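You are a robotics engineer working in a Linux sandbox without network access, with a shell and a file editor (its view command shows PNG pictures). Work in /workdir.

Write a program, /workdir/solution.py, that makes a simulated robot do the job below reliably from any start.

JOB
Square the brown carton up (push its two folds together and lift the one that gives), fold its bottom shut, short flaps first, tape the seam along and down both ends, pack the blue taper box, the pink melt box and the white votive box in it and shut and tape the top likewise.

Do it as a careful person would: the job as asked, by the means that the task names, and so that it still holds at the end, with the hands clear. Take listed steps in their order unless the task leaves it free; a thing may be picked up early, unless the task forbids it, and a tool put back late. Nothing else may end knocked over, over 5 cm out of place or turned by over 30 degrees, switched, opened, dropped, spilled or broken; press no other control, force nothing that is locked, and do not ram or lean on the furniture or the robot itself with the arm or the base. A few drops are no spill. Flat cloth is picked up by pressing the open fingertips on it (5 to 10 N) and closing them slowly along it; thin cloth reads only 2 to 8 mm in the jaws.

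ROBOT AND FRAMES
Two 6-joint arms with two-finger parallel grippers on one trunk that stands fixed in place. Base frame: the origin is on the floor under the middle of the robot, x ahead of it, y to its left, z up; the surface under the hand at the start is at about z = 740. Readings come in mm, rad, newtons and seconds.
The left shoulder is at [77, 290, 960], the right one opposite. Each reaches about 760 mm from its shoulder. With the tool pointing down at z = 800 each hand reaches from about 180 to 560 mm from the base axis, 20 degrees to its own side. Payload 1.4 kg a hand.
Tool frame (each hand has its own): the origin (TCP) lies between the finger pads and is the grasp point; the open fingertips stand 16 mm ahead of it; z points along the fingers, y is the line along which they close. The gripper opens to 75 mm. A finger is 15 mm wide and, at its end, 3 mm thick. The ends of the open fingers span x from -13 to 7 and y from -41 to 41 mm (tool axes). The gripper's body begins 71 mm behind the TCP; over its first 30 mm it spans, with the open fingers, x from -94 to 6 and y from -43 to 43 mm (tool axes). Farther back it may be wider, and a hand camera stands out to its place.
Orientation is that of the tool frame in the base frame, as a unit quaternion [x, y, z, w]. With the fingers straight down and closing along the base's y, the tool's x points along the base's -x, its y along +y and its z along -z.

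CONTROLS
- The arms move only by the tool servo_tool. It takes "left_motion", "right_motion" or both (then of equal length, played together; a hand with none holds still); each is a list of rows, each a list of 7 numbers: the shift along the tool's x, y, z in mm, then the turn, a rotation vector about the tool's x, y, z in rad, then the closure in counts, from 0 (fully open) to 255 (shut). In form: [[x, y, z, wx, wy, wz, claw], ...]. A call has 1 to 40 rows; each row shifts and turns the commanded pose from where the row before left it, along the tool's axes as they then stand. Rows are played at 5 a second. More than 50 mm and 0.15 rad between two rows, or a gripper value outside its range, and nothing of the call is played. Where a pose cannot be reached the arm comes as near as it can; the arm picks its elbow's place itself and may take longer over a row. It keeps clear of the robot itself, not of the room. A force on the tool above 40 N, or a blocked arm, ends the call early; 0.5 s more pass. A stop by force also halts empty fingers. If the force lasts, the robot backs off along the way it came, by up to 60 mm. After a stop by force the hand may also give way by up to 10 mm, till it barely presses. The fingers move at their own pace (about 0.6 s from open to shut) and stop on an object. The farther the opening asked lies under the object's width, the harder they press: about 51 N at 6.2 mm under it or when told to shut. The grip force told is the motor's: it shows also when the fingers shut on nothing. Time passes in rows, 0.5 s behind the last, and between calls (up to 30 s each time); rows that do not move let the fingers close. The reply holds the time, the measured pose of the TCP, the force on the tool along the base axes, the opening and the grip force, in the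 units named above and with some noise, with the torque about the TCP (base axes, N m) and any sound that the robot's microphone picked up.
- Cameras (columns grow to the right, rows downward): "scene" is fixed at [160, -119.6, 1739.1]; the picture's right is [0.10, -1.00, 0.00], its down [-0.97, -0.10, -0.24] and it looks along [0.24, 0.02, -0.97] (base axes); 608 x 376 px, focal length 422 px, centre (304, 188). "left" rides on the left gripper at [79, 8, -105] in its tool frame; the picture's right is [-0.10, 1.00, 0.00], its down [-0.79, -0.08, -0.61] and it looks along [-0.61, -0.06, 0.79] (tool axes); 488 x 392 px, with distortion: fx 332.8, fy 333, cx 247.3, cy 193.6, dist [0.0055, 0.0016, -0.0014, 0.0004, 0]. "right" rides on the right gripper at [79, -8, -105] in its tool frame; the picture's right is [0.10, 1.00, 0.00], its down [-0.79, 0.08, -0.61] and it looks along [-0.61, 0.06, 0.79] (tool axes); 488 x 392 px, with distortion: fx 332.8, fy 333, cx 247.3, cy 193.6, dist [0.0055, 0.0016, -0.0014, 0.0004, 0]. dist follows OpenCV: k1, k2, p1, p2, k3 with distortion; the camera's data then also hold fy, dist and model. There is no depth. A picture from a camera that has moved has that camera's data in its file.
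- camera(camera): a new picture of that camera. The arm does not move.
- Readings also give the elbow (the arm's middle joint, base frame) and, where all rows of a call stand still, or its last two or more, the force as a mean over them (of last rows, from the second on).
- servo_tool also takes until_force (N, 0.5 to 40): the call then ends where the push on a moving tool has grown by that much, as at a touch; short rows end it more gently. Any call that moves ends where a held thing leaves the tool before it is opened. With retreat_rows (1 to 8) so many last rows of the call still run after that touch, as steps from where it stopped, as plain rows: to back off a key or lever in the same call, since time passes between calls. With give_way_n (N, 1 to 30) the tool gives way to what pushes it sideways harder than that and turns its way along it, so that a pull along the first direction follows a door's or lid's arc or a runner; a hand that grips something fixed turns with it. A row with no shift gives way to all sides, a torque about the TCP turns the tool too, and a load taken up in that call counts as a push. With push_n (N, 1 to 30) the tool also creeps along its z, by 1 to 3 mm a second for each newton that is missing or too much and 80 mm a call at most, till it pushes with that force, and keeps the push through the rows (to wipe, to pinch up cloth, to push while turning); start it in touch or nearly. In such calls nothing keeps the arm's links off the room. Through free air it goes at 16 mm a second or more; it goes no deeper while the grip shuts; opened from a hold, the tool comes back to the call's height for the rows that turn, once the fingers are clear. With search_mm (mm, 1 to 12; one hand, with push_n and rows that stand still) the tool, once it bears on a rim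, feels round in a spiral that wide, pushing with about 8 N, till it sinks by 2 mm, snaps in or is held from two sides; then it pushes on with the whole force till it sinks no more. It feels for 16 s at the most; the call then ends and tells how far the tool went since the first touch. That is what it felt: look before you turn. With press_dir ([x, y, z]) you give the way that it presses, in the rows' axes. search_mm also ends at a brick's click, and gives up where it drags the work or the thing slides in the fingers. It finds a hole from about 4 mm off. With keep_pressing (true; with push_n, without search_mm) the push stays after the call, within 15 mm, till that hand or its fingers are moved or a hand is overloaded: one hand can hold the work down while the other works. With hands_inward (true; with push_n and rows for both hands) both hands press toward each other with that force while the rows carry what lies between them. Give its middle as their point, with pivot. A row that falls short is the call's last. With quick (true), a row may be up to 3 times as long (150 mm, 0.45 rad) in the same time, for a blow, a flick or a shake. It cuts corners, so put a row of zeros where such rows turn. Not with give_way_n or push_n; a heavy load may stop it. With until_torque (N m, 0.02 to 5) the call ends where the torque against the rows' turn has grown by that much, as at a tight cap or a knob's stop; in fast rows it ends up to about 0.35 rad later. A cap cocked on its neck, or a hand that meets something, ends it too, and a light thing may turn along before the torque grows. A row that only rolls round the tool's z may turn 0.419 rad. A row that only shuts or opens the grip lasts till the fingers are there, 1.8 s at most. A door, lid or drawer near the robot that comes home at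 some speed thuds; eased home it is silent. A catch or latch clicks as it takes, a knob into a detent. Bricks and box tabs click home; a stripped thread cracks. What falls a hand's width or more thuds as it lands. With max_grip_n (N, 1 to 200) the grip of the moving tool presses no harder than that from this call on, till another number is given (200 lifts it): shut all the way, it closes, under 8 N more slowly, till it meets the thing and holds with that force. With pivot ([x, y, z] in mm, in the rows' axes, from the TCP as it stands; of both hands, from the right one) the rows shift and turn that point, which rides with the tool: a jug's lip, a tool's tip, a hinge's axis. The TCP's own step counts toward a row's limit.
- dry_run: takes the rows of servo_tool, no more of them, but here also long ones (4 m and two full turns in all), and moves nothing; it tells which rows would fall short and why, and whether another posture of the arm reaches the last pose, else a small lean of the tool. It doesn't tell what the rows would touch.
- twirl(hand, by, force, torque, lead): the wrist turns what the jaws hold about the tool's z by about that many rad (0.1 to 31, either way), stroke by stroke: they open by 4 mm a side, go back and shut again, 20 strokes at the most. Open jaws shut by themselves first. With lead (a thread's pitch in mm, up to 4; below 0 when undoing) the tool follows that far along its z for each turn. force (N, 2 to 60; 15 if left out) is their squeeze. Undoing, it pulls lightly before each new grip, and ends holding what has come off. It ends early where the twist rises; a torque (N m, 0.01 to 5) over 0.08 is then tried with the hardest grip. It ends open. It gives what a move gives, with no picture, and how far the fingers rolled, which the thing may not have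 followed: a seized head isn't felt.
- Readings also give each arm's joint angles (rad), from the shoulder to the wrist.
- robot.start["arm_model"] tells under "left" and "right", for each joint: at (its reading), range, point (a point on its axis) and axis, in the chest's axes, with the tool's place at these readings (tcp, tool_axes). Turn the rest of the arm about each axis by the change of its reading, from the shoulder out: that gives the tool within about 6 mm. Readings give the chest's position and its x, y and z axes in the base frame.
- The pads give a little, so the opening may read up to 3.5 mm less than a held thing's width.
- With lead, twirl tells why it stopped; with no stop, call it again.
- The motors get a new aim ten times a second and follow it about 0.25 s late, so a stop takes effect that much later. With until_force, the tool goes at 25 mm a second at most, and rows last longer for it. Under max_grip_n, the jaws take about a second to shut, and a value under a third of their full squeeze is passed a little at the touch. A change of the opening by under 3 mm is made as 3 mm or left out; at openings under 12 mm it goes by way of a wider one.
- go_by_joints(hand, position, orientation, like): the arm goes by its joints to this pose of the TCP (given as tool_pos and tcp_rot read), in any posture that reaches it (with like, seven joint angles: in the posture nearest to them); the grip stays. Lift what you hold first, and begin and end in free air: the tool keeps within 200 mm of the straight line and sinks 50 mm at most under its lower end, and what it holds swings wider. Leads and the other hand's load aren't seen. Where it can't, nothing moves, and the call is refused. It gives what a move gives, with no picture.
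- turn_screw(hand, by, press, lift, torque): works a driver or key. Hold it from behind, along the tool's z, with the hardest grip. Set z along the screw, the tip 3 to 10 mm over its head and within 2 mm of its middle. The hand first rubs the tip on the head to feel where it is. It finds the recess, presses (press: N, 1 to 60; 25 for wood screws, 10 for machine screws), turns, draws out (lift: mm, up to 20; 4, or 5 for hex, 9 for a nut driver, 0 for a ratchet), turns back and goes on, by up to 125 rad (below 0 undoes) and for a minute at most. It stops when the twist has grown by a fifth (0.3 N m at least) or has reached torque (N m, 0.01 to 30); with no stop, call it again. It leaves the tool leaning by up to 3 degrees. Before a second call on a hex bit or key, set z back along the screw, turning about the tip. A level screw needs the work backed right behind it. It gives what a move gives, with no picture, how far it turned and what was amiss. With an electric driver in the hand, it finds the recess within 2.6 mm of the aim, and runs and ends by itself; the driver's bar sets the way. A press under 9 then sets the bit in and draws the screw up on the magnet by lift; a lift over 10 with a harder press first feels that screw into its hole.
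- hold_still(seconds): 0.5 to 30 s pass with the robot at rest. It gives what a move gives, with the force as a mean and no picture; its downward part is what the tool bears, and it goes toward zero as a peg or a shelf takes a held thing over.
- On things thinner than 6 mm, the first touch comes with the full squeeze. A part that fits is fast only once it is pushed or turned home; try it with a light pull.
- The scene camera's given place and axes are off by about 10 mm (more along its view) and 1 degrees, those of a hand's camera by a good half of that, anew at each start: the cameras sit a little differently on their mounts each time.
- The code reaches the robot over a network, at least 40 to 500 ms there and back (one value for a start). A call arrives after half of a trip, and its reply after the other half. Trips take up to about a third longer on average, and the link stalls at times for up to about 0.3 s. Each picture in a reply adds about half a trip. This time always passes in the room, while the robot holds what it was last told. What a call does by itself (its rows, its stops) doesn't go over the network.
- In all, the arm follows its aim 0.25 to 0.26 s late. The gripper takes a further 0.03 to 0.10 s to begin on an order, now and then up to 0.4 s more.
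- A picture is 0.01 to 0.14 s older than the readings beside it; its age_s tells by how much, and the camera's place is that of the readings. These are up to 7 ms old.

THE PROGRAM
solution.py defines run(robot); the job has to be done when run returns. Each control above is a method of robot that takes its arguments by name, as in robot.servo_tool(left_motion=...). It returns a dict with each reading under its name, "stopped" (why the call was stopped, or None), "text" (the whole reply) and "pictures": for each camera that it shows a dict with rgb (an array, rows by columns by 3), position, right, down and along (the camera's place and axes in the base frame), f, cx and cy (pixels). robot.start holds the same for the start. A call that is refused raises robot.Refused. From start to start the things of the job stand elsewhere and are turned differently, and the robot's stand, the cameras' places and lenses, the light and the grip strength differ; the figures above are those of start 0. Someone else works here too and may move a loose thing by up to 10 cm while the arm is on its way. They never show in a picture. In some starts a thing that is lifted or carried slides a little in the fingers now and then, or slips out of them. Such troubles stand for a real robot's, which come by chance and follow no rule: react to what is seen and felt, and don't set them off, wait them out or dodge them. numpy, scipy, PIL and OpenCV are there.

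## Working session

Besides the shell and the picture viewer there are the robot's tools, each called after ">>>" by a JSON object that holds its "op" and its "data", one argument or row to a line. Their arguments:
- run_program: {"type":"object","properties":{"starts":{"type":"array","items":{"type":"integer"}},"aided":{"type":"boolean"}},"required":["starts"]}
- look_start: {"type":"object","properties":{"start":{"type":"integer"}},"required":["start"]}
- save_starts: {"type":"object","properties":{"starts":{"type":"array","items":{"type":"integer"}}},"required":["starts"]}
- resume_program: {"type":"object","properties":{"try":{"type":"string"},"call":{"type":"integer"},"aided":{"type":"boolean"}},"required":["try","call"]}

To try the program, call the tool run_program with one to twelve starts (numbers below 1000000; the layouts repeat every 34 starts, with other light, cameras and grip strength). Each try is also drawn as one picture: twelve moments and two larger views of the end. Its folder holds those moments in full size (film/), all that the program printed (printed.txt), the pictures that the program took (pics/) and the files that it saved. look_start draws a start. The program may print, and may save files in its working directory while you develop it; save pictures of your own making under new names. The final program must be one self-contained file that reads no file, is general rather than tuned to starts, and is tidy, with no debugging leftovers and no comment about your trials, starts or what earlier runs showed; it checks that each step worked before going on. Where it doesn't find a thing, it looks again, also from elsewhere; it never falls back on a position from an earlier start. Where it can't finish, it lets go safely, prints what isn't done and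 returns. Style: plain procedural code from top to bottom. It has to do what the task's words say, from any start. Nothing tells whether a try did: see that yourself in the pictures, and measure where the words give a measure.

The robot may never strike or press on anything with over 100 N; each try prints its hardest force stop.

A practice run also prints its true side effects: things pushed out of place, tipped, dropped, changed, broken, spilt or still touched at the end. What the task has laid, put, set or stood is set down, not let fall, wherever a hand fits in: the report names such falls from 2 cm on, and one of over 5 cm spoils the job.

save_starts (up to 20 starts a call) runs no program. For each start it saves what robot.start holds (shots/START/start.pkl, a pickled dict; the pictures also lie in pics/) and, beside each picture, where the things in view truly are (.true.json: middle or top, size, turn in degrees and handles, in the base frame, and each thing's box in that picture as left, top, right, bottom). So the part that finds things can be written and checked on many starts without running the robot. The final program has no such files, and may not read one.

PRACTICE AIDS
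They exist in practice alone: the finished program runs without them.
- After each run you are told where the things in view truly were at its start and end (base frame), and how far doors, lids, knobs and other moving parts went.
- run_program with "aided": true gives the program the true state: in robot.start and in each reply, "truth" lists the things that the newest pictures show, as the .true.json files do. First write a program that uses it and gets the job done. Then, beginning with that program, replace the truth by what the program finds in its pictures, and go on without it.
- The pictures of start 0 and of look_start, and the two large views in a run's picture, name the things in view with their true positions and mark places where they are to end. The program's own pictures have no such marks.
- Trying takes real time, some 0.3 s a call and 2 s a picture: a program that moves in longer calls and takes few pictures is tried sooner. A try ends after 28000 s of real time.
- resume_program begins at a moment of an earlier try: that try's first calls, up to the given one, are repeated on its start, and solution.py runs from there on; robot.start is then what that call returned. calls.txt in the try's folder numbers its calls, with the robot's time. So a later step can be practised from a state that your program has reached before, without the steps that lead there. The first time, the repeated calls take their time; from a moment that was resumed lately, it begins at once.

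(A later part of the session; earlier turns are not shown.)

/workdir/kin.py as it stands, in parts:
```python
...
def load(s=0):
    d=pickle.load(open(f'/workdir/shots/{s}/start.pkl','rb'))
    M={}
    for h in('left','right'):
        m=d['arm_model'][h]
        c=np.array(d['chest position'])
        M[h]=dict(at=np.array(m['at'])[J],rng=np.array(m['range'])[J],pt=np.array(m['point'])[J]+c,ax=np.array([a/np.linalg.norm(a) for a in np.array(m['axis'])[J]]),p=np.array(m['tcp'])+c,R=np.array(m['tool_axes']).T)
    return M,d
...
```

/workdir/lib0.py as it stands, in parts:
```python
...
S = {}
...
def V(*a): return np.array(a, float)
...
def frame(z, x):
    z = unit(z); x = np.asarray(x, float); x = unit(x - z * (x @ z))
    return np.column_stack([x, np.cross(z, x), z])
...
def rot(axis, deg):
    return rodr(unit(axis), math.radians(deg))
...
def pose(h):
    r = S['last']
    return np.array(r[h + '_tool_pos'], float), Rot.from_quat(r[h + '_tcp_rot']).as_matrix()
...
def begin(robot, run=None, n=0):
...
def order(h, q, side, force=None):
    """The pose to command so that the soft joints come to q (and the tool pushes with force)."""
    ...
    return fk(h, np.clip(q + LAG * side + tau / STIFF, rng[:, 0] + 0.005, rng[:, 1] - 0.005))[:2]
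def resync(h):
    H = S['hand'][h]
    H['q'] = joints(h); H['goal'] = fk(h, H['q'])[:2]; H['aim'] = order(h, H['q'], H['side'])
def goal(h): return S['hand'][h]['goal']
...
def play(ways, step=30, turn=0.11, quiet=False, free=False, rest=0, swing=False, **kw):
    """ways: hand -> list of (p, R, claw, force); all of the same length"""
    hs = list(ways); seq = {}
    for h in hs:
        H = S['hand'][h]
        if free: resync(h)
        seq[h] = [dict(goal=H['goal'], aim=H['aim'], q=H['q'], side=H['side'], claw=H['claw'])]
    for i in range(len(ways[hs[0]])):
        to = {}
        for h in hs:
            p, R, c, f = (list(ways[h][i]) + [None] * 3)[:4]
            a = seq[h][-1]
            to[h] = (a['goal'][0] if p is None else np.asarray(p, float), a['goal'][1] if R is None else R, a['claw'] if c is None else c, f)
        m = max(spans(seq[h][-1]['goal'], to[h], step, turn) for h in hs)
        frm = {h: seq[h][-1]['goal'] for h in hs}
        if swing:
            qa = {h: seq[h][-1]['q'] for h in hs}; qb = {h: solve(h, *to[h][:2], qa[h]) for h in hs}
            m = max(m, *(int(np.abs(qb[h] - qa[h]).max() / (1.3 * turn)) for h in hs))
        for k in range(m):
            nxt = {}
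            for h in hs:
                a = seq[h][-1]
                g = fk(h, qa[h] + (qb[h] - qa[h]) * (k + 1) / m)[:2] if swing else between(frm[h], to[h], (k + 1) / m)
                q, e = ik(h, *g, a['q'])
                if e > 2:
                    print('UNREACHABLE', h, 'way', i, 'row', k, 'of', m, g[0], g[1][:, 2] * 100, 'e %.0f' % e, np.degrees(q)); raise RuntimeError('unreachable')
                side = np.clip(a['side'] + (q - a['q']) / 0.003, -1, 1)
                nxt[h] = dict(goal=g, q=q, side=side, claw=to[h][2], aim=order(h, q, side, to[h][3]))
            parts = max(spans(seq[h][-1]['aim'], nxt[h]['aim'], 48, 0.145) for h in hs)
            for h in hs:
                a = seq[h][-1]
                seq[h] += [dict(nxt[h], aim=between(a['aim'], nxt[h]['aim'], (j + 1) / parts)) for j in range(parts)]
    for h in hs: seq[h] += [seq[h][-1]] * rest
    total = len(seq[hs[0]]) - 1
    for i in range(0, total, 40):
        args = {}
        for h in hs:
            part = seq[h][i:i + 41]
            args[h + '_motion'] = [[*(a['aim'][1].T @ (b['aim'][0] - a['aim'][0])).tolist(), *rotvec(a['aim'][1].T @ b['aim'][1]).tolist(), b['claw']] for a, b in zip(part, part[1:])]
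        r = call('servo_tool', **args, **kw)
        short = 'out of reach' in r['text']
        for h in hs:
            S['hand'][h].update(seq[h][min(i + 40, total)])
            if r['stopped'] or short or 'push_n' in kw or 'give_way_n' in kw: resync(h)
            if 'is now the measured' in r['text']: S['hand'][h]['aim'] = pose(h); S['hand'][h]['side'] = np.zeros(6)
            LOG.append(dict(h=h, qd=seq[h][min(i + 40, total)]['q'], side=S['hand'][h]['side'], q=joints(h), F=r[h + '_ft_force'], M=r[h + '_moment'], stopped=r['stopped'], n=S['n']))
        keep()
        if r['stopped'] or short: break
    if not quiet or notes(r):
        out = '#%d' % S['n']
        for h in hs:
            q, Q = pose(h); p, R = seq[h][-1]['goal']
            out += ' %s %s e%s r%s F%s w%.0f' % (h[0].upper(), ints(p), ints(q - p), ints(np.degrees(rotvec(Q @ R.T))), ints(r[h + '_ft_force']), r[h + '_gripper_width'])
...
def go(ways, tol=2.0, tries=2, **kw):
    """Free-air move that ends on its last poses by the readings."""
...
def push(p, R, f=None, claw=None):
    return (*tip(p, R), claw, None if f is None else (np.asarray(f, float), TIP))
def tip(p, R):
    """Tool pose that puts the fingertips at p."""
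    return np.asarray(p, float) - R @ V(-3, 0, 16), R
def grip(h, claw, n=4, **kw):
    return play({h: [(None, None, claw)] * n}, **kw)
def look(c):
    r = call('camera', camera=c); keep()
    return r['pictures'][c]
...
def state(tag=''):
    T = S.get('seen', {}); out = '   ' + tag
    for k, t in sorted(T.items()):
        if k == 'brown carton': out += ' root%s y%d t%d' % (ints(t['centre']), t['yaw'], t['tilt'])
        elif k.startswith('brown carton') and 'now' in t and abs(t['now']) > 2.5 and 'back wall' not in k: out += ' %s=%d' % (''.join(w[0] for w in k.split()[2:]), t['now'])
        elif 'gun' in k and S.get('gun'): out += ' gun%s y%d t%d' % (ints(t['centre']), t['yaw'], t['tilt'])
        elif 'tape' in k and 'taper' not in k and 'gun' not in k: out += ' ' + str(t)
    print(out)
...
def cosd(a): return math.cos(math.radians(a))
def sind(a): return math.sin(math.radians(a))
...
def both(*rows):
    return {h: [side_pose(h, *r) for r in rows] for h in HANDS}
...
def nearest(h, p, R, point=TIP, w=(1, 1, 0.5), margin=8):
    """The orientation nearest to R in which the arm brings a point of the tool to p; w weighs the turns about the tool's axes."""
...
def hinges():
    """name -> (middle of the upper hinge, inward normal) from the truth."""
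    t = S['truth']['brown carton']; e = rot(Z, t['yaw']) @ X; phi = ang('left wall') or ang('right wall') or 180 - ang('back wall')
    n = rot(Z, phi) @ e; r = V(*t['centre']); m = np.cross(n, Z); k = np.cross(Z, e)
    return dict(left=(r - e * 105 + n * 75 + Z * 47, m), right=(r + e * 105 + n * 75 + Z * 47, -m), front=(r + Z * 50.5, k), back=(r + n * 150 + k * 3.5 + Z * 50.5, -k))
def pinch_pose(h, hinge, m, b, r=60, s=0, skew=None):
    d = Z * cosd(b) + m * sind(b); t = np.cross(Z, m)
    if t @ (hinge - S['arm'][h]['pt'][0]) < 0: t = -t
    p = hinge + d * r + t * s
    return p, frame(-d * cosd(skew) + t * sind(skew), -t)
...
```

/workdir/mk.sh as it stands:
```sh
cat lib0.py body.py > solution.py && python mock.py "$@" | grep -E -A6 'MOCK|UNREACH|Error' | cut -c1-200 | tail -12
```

>>> {"op": "resume_program", "data": {
  "try": "runs/030_start18",
  "call": 109,
  "aided": true
}}

```text
start 18: the program ran to its end; ended at 294 s after 28 calls; force stops 0; side effects: none; picture: runs/031_start18/film.png
truly, at the start (base frame, mm): brown carton middle [428.0, -55.0, 742.0], turned -90.0 degrees; blue taper box middle [398.0, 200.0, 753.0], turned 2.0 degrees; brown carton inside top [383.0, -55.0, 818.0], turned -90.0 degrees; pink melt box middle [396.0, 118.0, 757.0], turned 5.0 degrees; white votive box middle [628.0, 174.0, 760.0], turned -110.0 degrees; purple wax rosette middle [398.0, 336.0, 766.0], turned 132.0 degrees; teal wax rosette middle [458.0, 336.0, 766.0], turned -154.0 degrees; brown carton front bottom flap middle [339.0, -55.0, 742.0], turned to 0.0 degrees (shut 90.0, open 0.0); brown carton left bottom flap middle [343.0, -25.0, 748.0], turned to 0.0 degrees (shut 90.0, open 0.0); pink wax bloom middle [398.0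, 394.0, 766.0], turned 95.0 degrees; brown carton back bottom flap middle [339.0, -205.0, 751.0], turned to 0.0 degrees (shut 90.0, open 0.0); plant board middle [458.0, 365.0, 750.0], turned -90.0 degrees; tall wax cactus middle [518.0, 365.0, 782.0], turned -117.0 degrees; brown carton left wall middle [428.0, -25.0, 748.0], turned to 2.0 degrees (shut 90.0, open 0.0); brown carton back wall middle [428.0, -205.0, 751.0], turned to 178.0 degrees (shut 90.0, open 0.0); brown carton left top flap middle [513.0, -25.0, 748.0], turned to 0.0 degrees (shut 90.0, open 0.0)
truly, at the end (base frame, mm): brown carton middle [573.0, 4.0, 866.0], turned 130.0 degrees; blue taper box middle [398.0, 200.0, 753.0], turned 2.0 degrees; brown carton inside top [514.0, -45.0, 911.0], turned 130.0 degrees; pink melt box middle [393.0, 131.0, 757.0], turned 7.0 degrees; white votive box middle [628.0, 174.0, 760.0], turned -110.0 degrees; brown carton front bottom flap middle [559.0, -7.0, 951.0], turned to 28.8 degrees (shut 90.0, open 0.0); brown carton back bottom flap middle [449.0, -90.0, 955.0], turned to -4.2 degrees (shut 90.0, open 0.0); brown carton right bottom flap middle [467.0, 10.0, 920.0], turned to 80.1 degrees (shut 90.0, open 0.0); brown carton left bottom flap middle [557.0, -94.0, 914.0], turned to 88.7 degrees (shut 90.0, open 0.0); brown carton right wall middle [444.0, 40.0, 866.0], turned to 87.4 degrees (shut 90.0, open 0.0); brown carton left wall middle [580.0, -125.0, 866.0], turned to 87.4 degrees (shut 90.0, open 0.0); brown carton back wall middle [451.0, -89.0, 866.0], turned to 92.6 degrees (shut 90.0, open 0.0); brown carton front top flap middle [572.0, 3.0, 778.0], turned to 3.5 degrees (shut 90.0, open 0.0); brown carton right top flap middle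 [444.0, 40.0, 782.0], turned to -0.0 degrees (shut 90.0, open 0.0); brown carton back top flap middle [451.0, -89.0, 778.0], turned to -0.0 degrees (shut 90.0, open 0.0); carton leaflet middle [817.0, -130.0, 873.0], turned -90.0 degrees
truly, parts that move: brown carton front bottom flap turns from 90 (shut) to 0 (open) degrees: 0 at the start, -1.3 to 55.3 on the way, 28.8 at the end; brown carton left bottom flap turns from 90 (shut) to 0 (open) degrees: 0 at the start, 0 to 103.4 on the way, 88.7 at the end; brown carton back bottom flap turns from 90 (shut) to 0 (open) degrees: 0 at the start, -8.2 to 1.1 on the way, -4.2 at the end; brown carton left wall turns from 90 (shut) to 0 (open) degrees: 2 at the start, 2 to 88.6 on the way, 87.4 at the end; brown carton back wall turns from 90 (shut) to 0 (open) degrees: 178 at the start, 91.4 to 178 on the way, 92.6 at the end; brown carton left top flap turns from 90 (shut) to 0 (open) degrees: 0 at the start, 0 to 0 on the way, 0 at the end; brown carton right wall turns from 90 (shut) to 0 (open) degrees: 87.4 at the start, 87.3 to 88.6 on the way, 87.4 at the end; brown carton right bottom flap turns from 90 (shut) to 0 (open) degrees: 78.9 at the start, 78.9 to 135.6 on the way, 80.1 at the end
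36,883) y127 t97 bbf=-8 fbf=35 lbf=88 lw=87 rbf=81 rw=87
   open root(539,-27,866) y132 t90 bbf=-8 fbf=23 lbf=88 lw=87 rbf=80 rw=87
   clear root(539,-27,866) y132 t90 bbf=-8 fbf=23 lbf=88 lw=87 rbf=80 rw=87
    root(539,-27,866) y132 t90 bbf=-8 fbf=23 lbf=88 lw=87 rbf=80 rw=87
#124 L (563,12,977) e(-2,3,63) r(-3,-2,3) F(-5,2,-1) w0 R (383,-159,979) e(-49,-137,56) r(-9,22,-31) F(4,-1,3) w70 left hand out of reach, approached as far as the arm can: row 2 (row 2: the arm is stretched; short by 11.0 mm and 0.017 rad)
    root(538,-28,866) y131 t90 bbf=-7 fbf=23 lbf=87 lw=87 rbf=79 rw=87
#127 L (522,-26,975) e(1,5,-8) r(0,1,0) F(6,-1,3) w0 R (411,-134,980) e(-3,-3,-1) r(0,0,0) F(-5,-4,-2) w70 
   8 root(536,-29,866) y130 t90 fbf=29 lbf=88 lw=87 rbf=80 rw=87
#128 L (518,-30,972) e(10,8,1) r(1,-2,2) F(2,3,1) w0 R (419,-126,979) e(-4,-3,-6) r(-1,2,0) F(-7,-4,-2) w70 
   20 root(545,-27,866) y129 t90 fbf=29 lbf=88 lw=87 rbf=80 rw=87
#129 L (514,-34,969) e(13,10,2) r(0,-2,2) F(3,6,3) w0 R (429,-118,974) e(-15,-8,-14) r(-2,4,0) F(-9,-6,-1) w70 
   34 root(546,-28,866) y129 t90 fbf=30 lbf=88 lw=87 rbf=80 rw=87
#130 L (509,-38,964) e(14,3,21) r(-2,-6,1) F(3,6,4) w0 R (437,-111,967) e(-18,-11,-16) r(-2,6,-1) F(-12,-9,-1) w70 
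   47 root(550,-26,866) y128 t90 fbf=33 lbf=88 lw=87 rbf=81 rw=87
#131 L (505,-42,957) e(19,8,22) r(-3,-6,1) F(7,10,8) w0 R (443,-105,958) e(-18,-13,-11) r(-3,5,-1) F(-18,-13,2) w69 
   60 root(555,-22,866) y128 t90 btf=-3 fbf=38 ftf=6 lbf=88 lw=87 rbf=82 rw=87
#132 L (501,-46,949) e(31,15,20) r(-1,-8,3) F(3,0,3) w0 R (447,-101,950) e(-11,-9,-15) r(-2,5,-1) F(-3,-3,3) w70 stops so far: 1 | stopped in row 7 (left hand): the arm was blocked (hand on something outside); the commanded pose is now the measured one
   70 root(567,-13,864) y128 t89 fbf=53 ftf=15 lbf=88 lw=87 rbf=85 rw=87
#134 L (503,-44,953) e(21,11,17) r(-1,-6,2) F(-3,6,0) w0 R (445,-103,954) e(-12,-9,-18) r(-2,4,-1) F(2,-2,1) w70 stops so far: 1
   65 root(564,-13,866) y128 t90 fbf=55 ftf=3 lbf=88 lw=87 rbf=85 rw=87
#135 L (512,-35,967) e(-27,-16,-1) r(0,5,-3) F(-3,2,3) w0 R (436,-112,968) e(5,2,5) r(1,-2,1) F(0,0,-2) w70 stops so far: 1
   45 root(569,-1,866) y130 t90 bbf=-2 fbf=50 ftf=4 lbf=89 lw=87 rbf=84 rw=87
#136 L (539,-9,1028) e(1,3,-32) r(2,4,0) F(0,0,-2) w0 R (407,-137,1031) e(3,5,11) r(1,-3,0) F(0,1,-2) w70 stops so far: 1
   free root(573,4,866) y130 t90 bbf=-4 fbf=28 ftf=3 lbf=88 lw=87 rbf=80 rw=87
    root(573,4,866) y130 t90 bbf=-4 fbf=28 ftf=3 lbf=88 lw=87 rbf=80 rw=87
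```

```bash
cd /workdir; head -14 runs/031_start18/printed.txt | cut -c1-150; python - <<'EOF'
import pickle,numpy as np
L=pickle.load(open('runs/031_start18/log.pkl','rb'))
for l in L:
    if 112<l['n']<122: print(l['n'],l['h'][0],np.round(l['F']),np.round(l['M'],2),np.round(np.degrees(l['q']),1))
EOF
```

```text
   front root(535,-36,867) y124 t90 bbf=-8 fbf=4 lbf=85 lw=87 rbf=80 rw=87
#115 L (499,-12,970) e(0,0,0) r(0,0,0) F(6,-5,4) w2 
   bent root(533,-34,868) y126 t90 bbf=-8 fbf=15 lbf=85 lw=88 rbf=80 rw=88
#116 L (490,-19,967) e(-3,-2,3) r(-1,0,-1) F(4,-2,4) w2 
   bent root(529,-37,873) y125 t92 bbf=-8 fbf=24 lbf=85 lw=88 rbf=80 rw=88
#117 L (482,-25,961) e(-3,-3,9) r(-1,0,0) F(1,-2,3) w2 
   bent root(530,-39,881) y125 t96 bbf=-8 fbf=33 lbf=87 lw=88 rbf=82 rw=88
#118 L (475,-30,953) e(5,5,-5) r(0,-1,1) F(0,0,4) w2 
   bent root(536,-28,870) y128 t91 bbf=-8 fbf=50 lbf=88 lw=87 rbf=85 rw=87
#119 L (482,-25,961) e(11,-4,9) r(0,-2,1) F(0,-1,-2) w2 
   back root(547,-36,883) y127 t97 bbf=-8 fbf=35 lbf=88 lw=87 rbf=81 rw=87
   open root(539,-27,866) y132 t90 bbf=-8 fbf=23 lbf=88 lw=87 rbf=80 rw=87
   clear root(539,-27,866) y132 t90 bbf=-8 fbf=23 lbf=88 lw=87 rbf=80 rw=87
    root(539,-27,866) y132 t90 bbf=-8 fbf=23 lbf=88 lw=87 rbf=80 rw=87
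113 l [ 0. -1. -2.] [0.09 0.07 0.09] [ 31.5  38.1  60.6  44.7  76.9 -17.5]
114 l [ 1. -1.  0.] [0.05 0.11 0.07] [ 31.4  38.   60.6  44.6  76.6 -17.7]
115 l [ 6. -5.  4.] [-0.48  0.22  0.01] [ 36.8  33.4  70.   37.1  89.4 -20. ]
116 l [ 4. -2.  4.] [-0.5   0.41 -0.13] [ 42.   29.3  79.4  28.1 100.5 -23.6]
117 l [ 1. -2.  3.] [-0.46  0.25 -0.12] [ 47.   27.8  86.5  18.6 112.7 -28.6]
118 l [0. 0. 4.] [-0.48  0.1  -0.04] [ 50.4  30.3  94.3   4.3 125.1 -35.9]
119 l [-0. -1. -2.] [-0.09 -0.11  0.  ] [ 46.7  30.3  83.8  17.9 115.  -29.9]
120 l [ 2. -2. -1.] [-0.04 -0.09  0.05] [ 46.6  30.3  83.9  22.6 114.8 -30. ]
121 l [-0.  1. -3.] [-0.01 -0.16  0.  ] [ 49.2  29.3  72.2  37.8 110.8 -23.5]
```

```bash
cd /workdir
python - <<'EOF'
s=open('lib0.py').read()
s=s.replace("H['aim'] = order(h, H['q'], H['side'])","H['aim'] = order(h, H['q'], H['side'], H.get('force'))")
s=s.replace("side=H['side'], claw=H['claw'])]","side=H['side'], claw=H['claw'], force=H.get('force'))]")
s=s.replace("        frm = {h: seq[h][-1]['goal'] for h in hs}\n","        frm = {h: seq[h][-1]['goal'] for h in hs}; f0 = {h: seq[h][-1]['force'] for h in hs}\n")
s=s.replace("nxt[h] = dict(goal=g, q=q, side=side, claw=to[h][2], aim=order(h, q, side, to[h][3]))","f = blend(f0[h], to[h][3], (k + 1) / m)\n                nxt[h] = dict(goal=g, q=q, side=side, claw=to[h][2], force=f, aim=order(h, q, side, f))")
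s=s.replace("def resync(h):","""def blend(a, b, t):
    if a is None and b is None: return None
    a = a or (0 * b[0], b[1]); b = b or (0 * a[0], a[1])
    return a[0] + (b[0] - a[0]) * t, a[1] + (b[1] - a[1]) * t
def resync(h):""")
s=s.replace("S['hand'][h]['aim'] = pose(h); S['hand'][h]['side'] = np.zeros(6)","S['hand'][h].update(aim=pose(h), side=np.zeros(6), force=None)")
s+='''def along(h, hinge, m):
    t = np.cross(Z, m)
    return t if t @ (hinge - S['arm'][h]['pt'][0]) > 0 else -t
'''
open('lib0.py','w').write(s)
EOF
cat > body.py <<'EOF'
def close_long(A, B):
    H = hinges(); hb, mb = H[B]; ha, ma = H[A]; t = along('left', hb, mb); M = 450
    def P(b, r, skew=22, f=None, claw=None, s=-45):
        p, R = pinch_pose('left', hb, mb, b, r, s, skew)
        return (*tip(p, R), claw, f)
    def Q(b, r=55, out=0, up=0, M=0, claw=60):
        n = Z * sind(b) - ma * cosd(b); p = ha + (Z * cosd(b) + ma * sind(b)) * r + n * (7 + out) + Z * up + t * 35
        return push(p, nearest('right', p, frame(ma * sind(50) - Z * cosd(50), -ma), w=(1, 1, 1)), -n * M / r, claw)
    go({'left': [P(0, 100, 38, claw=130)]}, swing=True, tries=1)
    go({'left': [P(0, 60, 28), P(0, 10)]}, tries=1); state('above')
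    for z in (2, -6):
        play({'left': [P(0, z)]}, step=5, rest=1, free=True); state('deep')
    grip('left', 255); state('held'); hold = goal('left')
    go({'right': [Q(-8, out=30, up=40)]}, swing=True, tries=0); go({'right': [Q(-8)]})
    for b in (0, 12, 25, 40, 55, 70, 82, 90):
        play({'left': [(*hold, None, (mb * M / 55 * cosd(b), V(0, 0, -30)))], 'right': [Q(b, M=M)]}, step=8, rest=2, free=True); state(str(b))
    look('scene')
    play({'left': [P(0, -6, claw=160)] * 3}); go({'left': [P(0, 40, 30)]}, tries=1); grip('left', 255, quiet=True)
    for b in (15, 30, 45, 58):
        play({'left': [P(b, 40, 30)]}, step=8, rest=2, free=True); state('B' + str(b))
    look('scene')
    play({'left': [P(45, 40, 30)]}, step=8, rest=1, free=True); grip('left', 60, quiet=True); state('open')
    go({'left': [P(35, 105, 35)]}, tries=0); state('clear'); look('scene')
def run(robot):
    begin(robot, '030_start18', 109); S['lenient'] = 1
    close_long('back', 'front')
EOF
sh mk.sh 030 109
```

```text
MOCK OK, time 46
```

>>> {"op": "resume_program", "data": {
  "try": "runs/030_start18",
  "call": 109,
  "aided": true
}}

```text
start 18: the program ran to its end; ended at 298 s after 30 calls; force stops 0; side effects: none; picture: runs/032_start18/film.png
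truly, at the start (base frame, mm): brown carton middle [428.0, -55.0, 742.0], turned -90.0 degrees; blue taper box middle [398.0, 200.0, 753.0], turned 2.0 degrees; brown carton inside top [383.0, -55.0, 818.0], turned -90.0 degrees; pink melt box middle [396.0, 118.0, 757.0], turned 5.0 degrees; white votive box middle [628.0, 174.0, 760.0], turned -110.0 degrees; purple wax rosette middle [398.0, 336.0, 766.0], turned 132.0 degrees; teal wax rosette middle [458.0, 336.0, 766.0], turned -154.0 degrees; brown carton front bottom flap middle [339.0, -55.0, 742.0], turned to 0.0 degrees (shut 90.0, open 0.0); brown carton left bottom flap middle [343.0, -25.0, 748.0], turned to 0.0 degrees (shut 90.0, open 0.0); pink wax bloom middle [398.0, 394.0, 766.0], turned 95.0 degrees; brown carton back bottom flap middle [339.0, -205.0, 751.0], turned to 0.0 degrees (shut 90.0, open 0.0); plant board middle [458.0, 365.0, 750.0], turned -90.0 degrees; tall wax cactus middle [518.0, 365.0, 782.0], turned -117.0 degrees; brown carton left wall middle [428.0, -25.0, 748.0], turned to 2.0 degrees (shut 90.0, open 0.0); brown carton back wall middle [428.0, -205.0, 751.0], turned to 178.0 degrees (shut 90.0, open 0.0); brown carton left top flap middle [513.0, -25.0, 748.0], turned to 0.0 degrees (shut 90.0, open 0.0)
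truly, at the end (base frame, mm): brown carton middle [491.0, -56.0, 866.0], turned 124.0 degrees; blue taper box middle [398.0, 200.0, 753.0], turned 2.0 degrees; pink melt box middle [393.0, 131.0, 757.0], turned 7.0 degrees; white votive box middle [628.0, 174.0, 760.0], turned -110.0 degrees; brown carton left bottom flap middle [465.0, -154.0, 916.0], turned to 85.4 degrees (shut 90.0, open 0.0); brown carton front bottom flap middle [481.0, -63.0, 953.0], turned to 19.3 degrees (shut 90.0, open 0.0); brown carton right bottom flap middle [387.0, -41.0, 916.0], turned to 86.2 degrees (shut 90.0, open 0.0); brown carton back bottom flap middle [375.0, -129.0, 952.0], turned to 24.7 degrees (shut 90.0, open 0.0); brown carton right wall middle [367.0, -8.0, 866.0], turned to 88.6 degrees (shut 90.0, open 0.0); brown carton back wall middle [361.0, -138.0, 866.0], turned to 91.4 degrees (shut 90.0, open 0.0); brown carton front top flap middle [487.0, -59.0, 778.0], turned to 7.4 degrees (shut 90.0, open 0.0); brown carton right top flap middle [367.0, -9.0, 781.0], turned to 1.2 degrees (shut 90.0, open 0.0); brown carton back top flap middle [362.0, -138.0, 778.0], turned to 1.7 degrees (shut 90.0, open 0.0); green tape gun middle [462.0, -443.0, 769.0], turned 6.0 degrees; carton leaflet middle [817.0, -130.0, 873.0], turned -90.0 degrees; teal wax rosette middle [458.0, 336.0, 766.0], turned -154.0 degrees
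truly, parts that move: brown carton front bottom flap turns from 90 (shut) to 0 (open) degrees: 0 at the start, -1.3 to 41.5 on the way, 19.3 at the end; brown carton left bottom flap turns from 90 (shut) to 0 (open) degrees: 0 at the start, 0 to 88.7 on the way, 85.4 at the end; brown carton back bottom flap turns from 90 (shut) to 0 (open) degrees: 0 at the start, -8.2 to 53.2 on the way, 24.7 at the end; brown carton left wall turns from 90 (shut) to 0 (open) degrees: 2 at the start, 2 to 92.2 on the way, 88.6 at the end; brown carton back wall turns from 90 (shut) to 0 (open) degrees: 178 at the start, 87.8 to 178 on the way, 91.4 at the end; brown carton left top flap turns from 90 (shut) to 0 (open) degrees: 0 at the start, -0.7 to 0 on the way, -0.7 at the end; brown carton right wall turns from 90 (shut) to 0 (open) degrees: 87.4 at the start, 87.4 to 92.2 on the way, 88.6 at the end; brown carton right bottom flap turns from 90 (shut) to 0 (open) degrees: 80.1 at the start, 80.1 to 92.7 on the way, 86.2 at the end
bbf=15 btf=-6 fbf=3 ftf=6 lbf=84 lw=89 rbf=80 rw=89
#122 L (500,6,924) e(13,5,6) r(0,-3,1) F(5,-1,16) w3 R (439,-142,971) e(9,5,23) r(2,-5,1) F(-8,-4,18) w57 
   40 root(546,-26,864) y127 t90 bbf=16 btf=-15 fbf=5 ftf=15 lbf=84 lw=89 rbf=80 rw=89
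#123 L (500,6,924) e(15,8,4) r(1,-3,1) F(-2,8,12) w2 R (448,-136,962) e(3,2,23) r(4,-3,-2) F(-11,-9,25) w57 
   55 root(550,-23,862) y127 t90 bbf=17 btf=-18 fbf=5 ftf=19 lbf=84 lw=89 rbf=80 rw=89
#124 L (500,6,924) e(20,11,8) r(0,-4,2) F(4,0,1) w2 R (455,-131,950) e(1,-2,50) r(5,-5,-1) F(-4,-4,7) w57 stops so far: 1 | stopped in row 5 (right hand): the arm was blocked; the commanded pose is now the measured one
   70 root(552,-21,862) y127 t89 bbf=15 btf=-11 fbf=6 ftf=18 lbf=84 lw=89 rbf=80 rw=89
#125 L (500,6,924) e(24,18,6) r(0,-4,3) F(10,4,6) w3 R (458,-128,939) e(11,6,47) r(6,-6,0) F(-17,-14,26) w57 stops so far: 1
   82 root(559,-11,862) y129 t90 bbf=19 btf=-18 fbf=5 ftf=19 lbf=84 lw=90 rbf=81 rw=90
#126 L (500,6,924) e(28,23,8) r(0,-4,5) F(4,-1,2) w3 R (459,-127,931) e(12,5,68) r(7,-8,0) F(-5,-3,5) w57 stops so far: 2 | stopped in row 4 (right hand): the arm was blocked; the commanded pose is now the measured one
   90 root(561,-7,862) y130 t89 bbf=16 btf=-10 fbf=6 ftf=19 lbf=84 lw=89 rbf=81 rw=89
#128 L (500,6,924) e(30,23,9) r(3,-6,2) F(3,6,4) w27 stops so far: 2
#129 L (499,7,969) e(-9,0,-26) r(3,5,0) F(10,0,-1) w28 stops so far: 2
#130 L (499,7,969) e(-9,-1,-26) r(2,5,2) F(9,-1,2) w3 stops so far: 2
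#131 L (488,-1,967) e(-4,9,-4) r(0,2,3) F(11,-3,0) w3 stops so far: 2
   B15 root(527,-16,892) y129 t100 bbf=53 btf=-9 fbf=8 ftf=7 lbf=88 lw=92 rbf=85 rw=92
#132 L (478,-8,962) e(-23,-17,16) r(-3,2,-6) F(5,-2,3) w2 stops so far: 2
   B30 root(503,-52,914) y119 t109 bbf=30 btf=-4 fbf=11 ftf=7 lbf=88 lw=92 rbf=86 rw=92
#133 L (469,-15,954) e(1,-5,15) r(-1,-1,-1) F(-2,2,5) w2 stops so far: 2
   B45 root(521,-40,911) y124 t108 bbf=26 btf=-5 fbf=30 ftf=7 lbf=84 lw=89 rbf=84 rw=89
#134 L (463,-19,944) e(7,0,22) r(-1,-3,1) F(-2,4,12) w3 stops so far: 2
   B58 root(525,-32,916) y127 t111 bbf=26 btf=-7 fbf=41 ftf=7 lbf=86 lw=89 rbf=85 rw=89
#136 L (469,-15,954) e(4,-5,1) r(0,-3,0) F(-4,3,3) w2 stops so far: 2
#137 L (469,-15,954) e(4,-1,-3) r(-1,-1,0) F(0,3,2) w57 stops so far: 2
   open root(511,-47,880) y125 t95 bbf=26 btf=3 fbf=19 ftf=7 lbf=85 lw=88 rbf=92 rw=88
#138 L (445,-32,1012) e(-6,3,-36) r(4,4,-1) F(0,2,-3) w57 stops so far: 2
   clear root(491,-56,866) y124 t90 bbf=24 fbf=19 ftf=7 lbf=85 lw=88 rbf=86 rw=88
```

```bash
cd /workdir; head -16 runs/032_start18/printed.txt | cut -c1-190
```

```text
   above root(532,-36,866) y127 t90 bbf=-8 lbf=85 lw=87 rbf=85 rw=87
#114 L (500,6,932) e(2,0,3) r(0,-1,0) F(8,-4,6) w37 
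   deep root(532,-36,866) y127 t90 bbf=-8 lbf=85 lw=87 rbf=87 rw=87
#115 L (500,6,924) e(2,-1,11) r(-1,-2,0) F(7,-4,8) w37 
   deep root(532,-36,866) y127 t90 bbf=-8 lbf=85 lw=87 rbf=87 rw=87
#116 L (500,6,924) e(3,-3,12) r(-1,-2,-1) F(6,-4,8) w2 
   held root(532,-37,866) y124 t90 bbf=-8 fbf=4 lbf=85 lw=87 rbf=80 rw=87
#119 L (500,6,924) e(-6,-8,11) r(-2,0,2) F(-3,7,3) w2 R (410,-165,979) e(20,10,29) r(2,-7,1) F(-7,-4,0) w57 
   0 root(528,-40,866) y127 t90 bbf=11 fbf=3 lbf=84 lw=89 rbf=80 rw=89
#120 L (500,6,924) e(-3,-6,10) r(-1,0,1) F(-6,6,5) w2 R (419,-158,980) e(13,6,26) r(2,-6,1) F(-6,-4,6) w57 
   12 root(530,-39,866) y127 t90 bbf=13 fbf=3 lbf=84 lw=89 rbf=80 rw=89
#121 L (500,6,924) e(4,-2,9) r(-1,-1,1) F(-1,3,12) w2 R (429,-150,977) e(11,5,26) r(2,-6,1) F(-8,-3,11) w57 
   25 root(537,-34,866) y127 t90 bbf=15 btf=-6 fbf=3 ftf=6 lbf=84 lw=89 rbf=80 rw=89
#122 L (500,6,924) e(13,5,6) r(0,-3,1) F(5,-1,16) w3 R (439,-142,971) e(9,5,23) r(2,-5,1) F(-8,-4,18) w57 
   40 root(546,-26,864) y127 t90 bbf=16 btf=-15 fbf=5 ftf=15 lbf=84 lw=89 rbf=80 rw=89
#123 L (500,6,924) e(15,8,4) r(1,-3,1) F(-2,8,12) w2 R (448,-136,962) e(3,2,23) r(4,-3,-2) F(-11,-9,25) w57 
```

```bash
cd /workdir
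cat > body.py <<'EOF'
def prebend(h, name, top=48, skew=30, s=15, lever=150, M=0.45, b0=0):
    hinge, m = hinges()[name]
    def P(b, r=55, load=0):
        p, R = pinch_pose(h, hinge, m, b, r, s, skew)
        return p, R, None, (-Z * load * 1000 / lever, R.T @ (hinge + m * lever - p))
    go({h: [(*P(b0, 112)[:2], 100)]}, swing=True, tries=1)
    go({h: [P(b0)]}, tries=1); grip(h, 255, quiet=True); state(name)
    for b in np.linspace(b0, top, 6)[1:]:
        play({h: [P(b - 5, load=M), P(b, load=M)]}, step=8, rest=2, free=True); state('bent')
    play({h: [P(top - 12, load=M / 3)]}, step=8, rest=1, free=True); state('back'); play({h: [P(top - 16)[:2] + (60,)]}, rest=3, quiet=True); state('open')
    go({h: [P(top - 20, 125)]}, tries=0); state('clear')
def hook(h, name, steps, s=0):
    hinge, m = hinges()[name]; t = along(h, hinge, m)
    def at(d, z, f=0, tilt=15):
        p = hinge + m * d + Z * z + t * s
        return push(p, nearest(h, p, frame(-Z * cosd(tilt) - m * sind(tilt), -m), w=(0.3, 1, 1), margin=8), -Z * f, 255)
    go({h: [at(10, 115)]}, swing=True, tries=0); go({h: [at(*steps[0])]})
    for st in steps[1:]:
        r = play({h: [at(*st)]}, step=8, rest=2, free=True); state(str(st))
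        if r['stopped']: break
    play({h: [at(48, 30, 3, 0)]}, step=10, free=True); go({h: [at(40, 60, 0, 0), at(35, 105, 0, 0)]}, tries=0); state('free')
def roof(s=-55):
    h = 'left'; H = hinges(); c = (H['front'][0] + H['back'][0]) / 2; m = H['back'][1]; t = along(h, c, m)
    def at(z, w, off=0, f=0, tilt=0):
        p = c + t * s + Z * z + m * off
        return push(p, frame(rot(t, tilt * np.sign(np.cross(t, -Z) @ m)) @ (t * sind(30) - Z * cosd(30)), -t), -Z * f, int(255 * (1 - w / 75)))
    go({h: [at(100, 75, -11)]}, swing=True, tries=0); go({h: [at(70, 75, -11)]})
    for st in ((55, 75, -10, 2), (42, 70, -5, 6), (30, 58, 0, 10), (18, 46, 0, 12), (8, 38, 0, 13), (4, 34, 0, 14), (3, 34, 0, 14)):
        r = play({h: [at(*st)]}, step=8, rest=2, free=True); state(str(st))
def run(robot):
    begin(robot, '031_start18', 122); S['lenient'] = 1
    hook('left', 'front', [(10, 76), (18, 58, 4), (30, 48, 7), (42, 37, 8, 10), (52, 22, 8, 5), (55, 8, 8, 0)], s=-35)
    look('scene'); prebend('left', 'back', top=56, s=-25, b0=-5); look('scene'); roof(); look('scene'); look('left')
EOF
grep -n camera runs/031_start18/calls.txt | tail -3; sh mk.sh 031 122
```

```text
122:122 265.6 s camera
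133:133 287.5 s camera
137:137 294.0 s camera
UNREACHABLE end left [ 396.8 -112.9 1028.1] [ 39.1 -32.1 -86.3] e 6 [52.7 64.7  3.1 86.9 96.7  1.5]
h]) for h in hs}
                                                    ~~~~~^^^^^^^^^^^^^^^^^^^^^^
  File "/workdir/solution.py", line 47, in solve
    print('UNREACHABLE end', h, p, R[:, 2] * 100, 'e %.0f' % e, np.degrees(q)); raise RuntimeError('unreachable')
                                                                                ^^^^^^^^^^^^^^^^^^^^^^^^^^^^^^^^^
RuntimeError: unreachable
```

```bash
cd /workdir && ls
```

```text
an1.py
body.py
cam.py
kin.py
lay.py
lg.py
lib0.py
mk.sh
mock.py
mont.py
pics
runs
shots
show.py
solution.py
start0
t1.py
t2.py
t3.py
view
```

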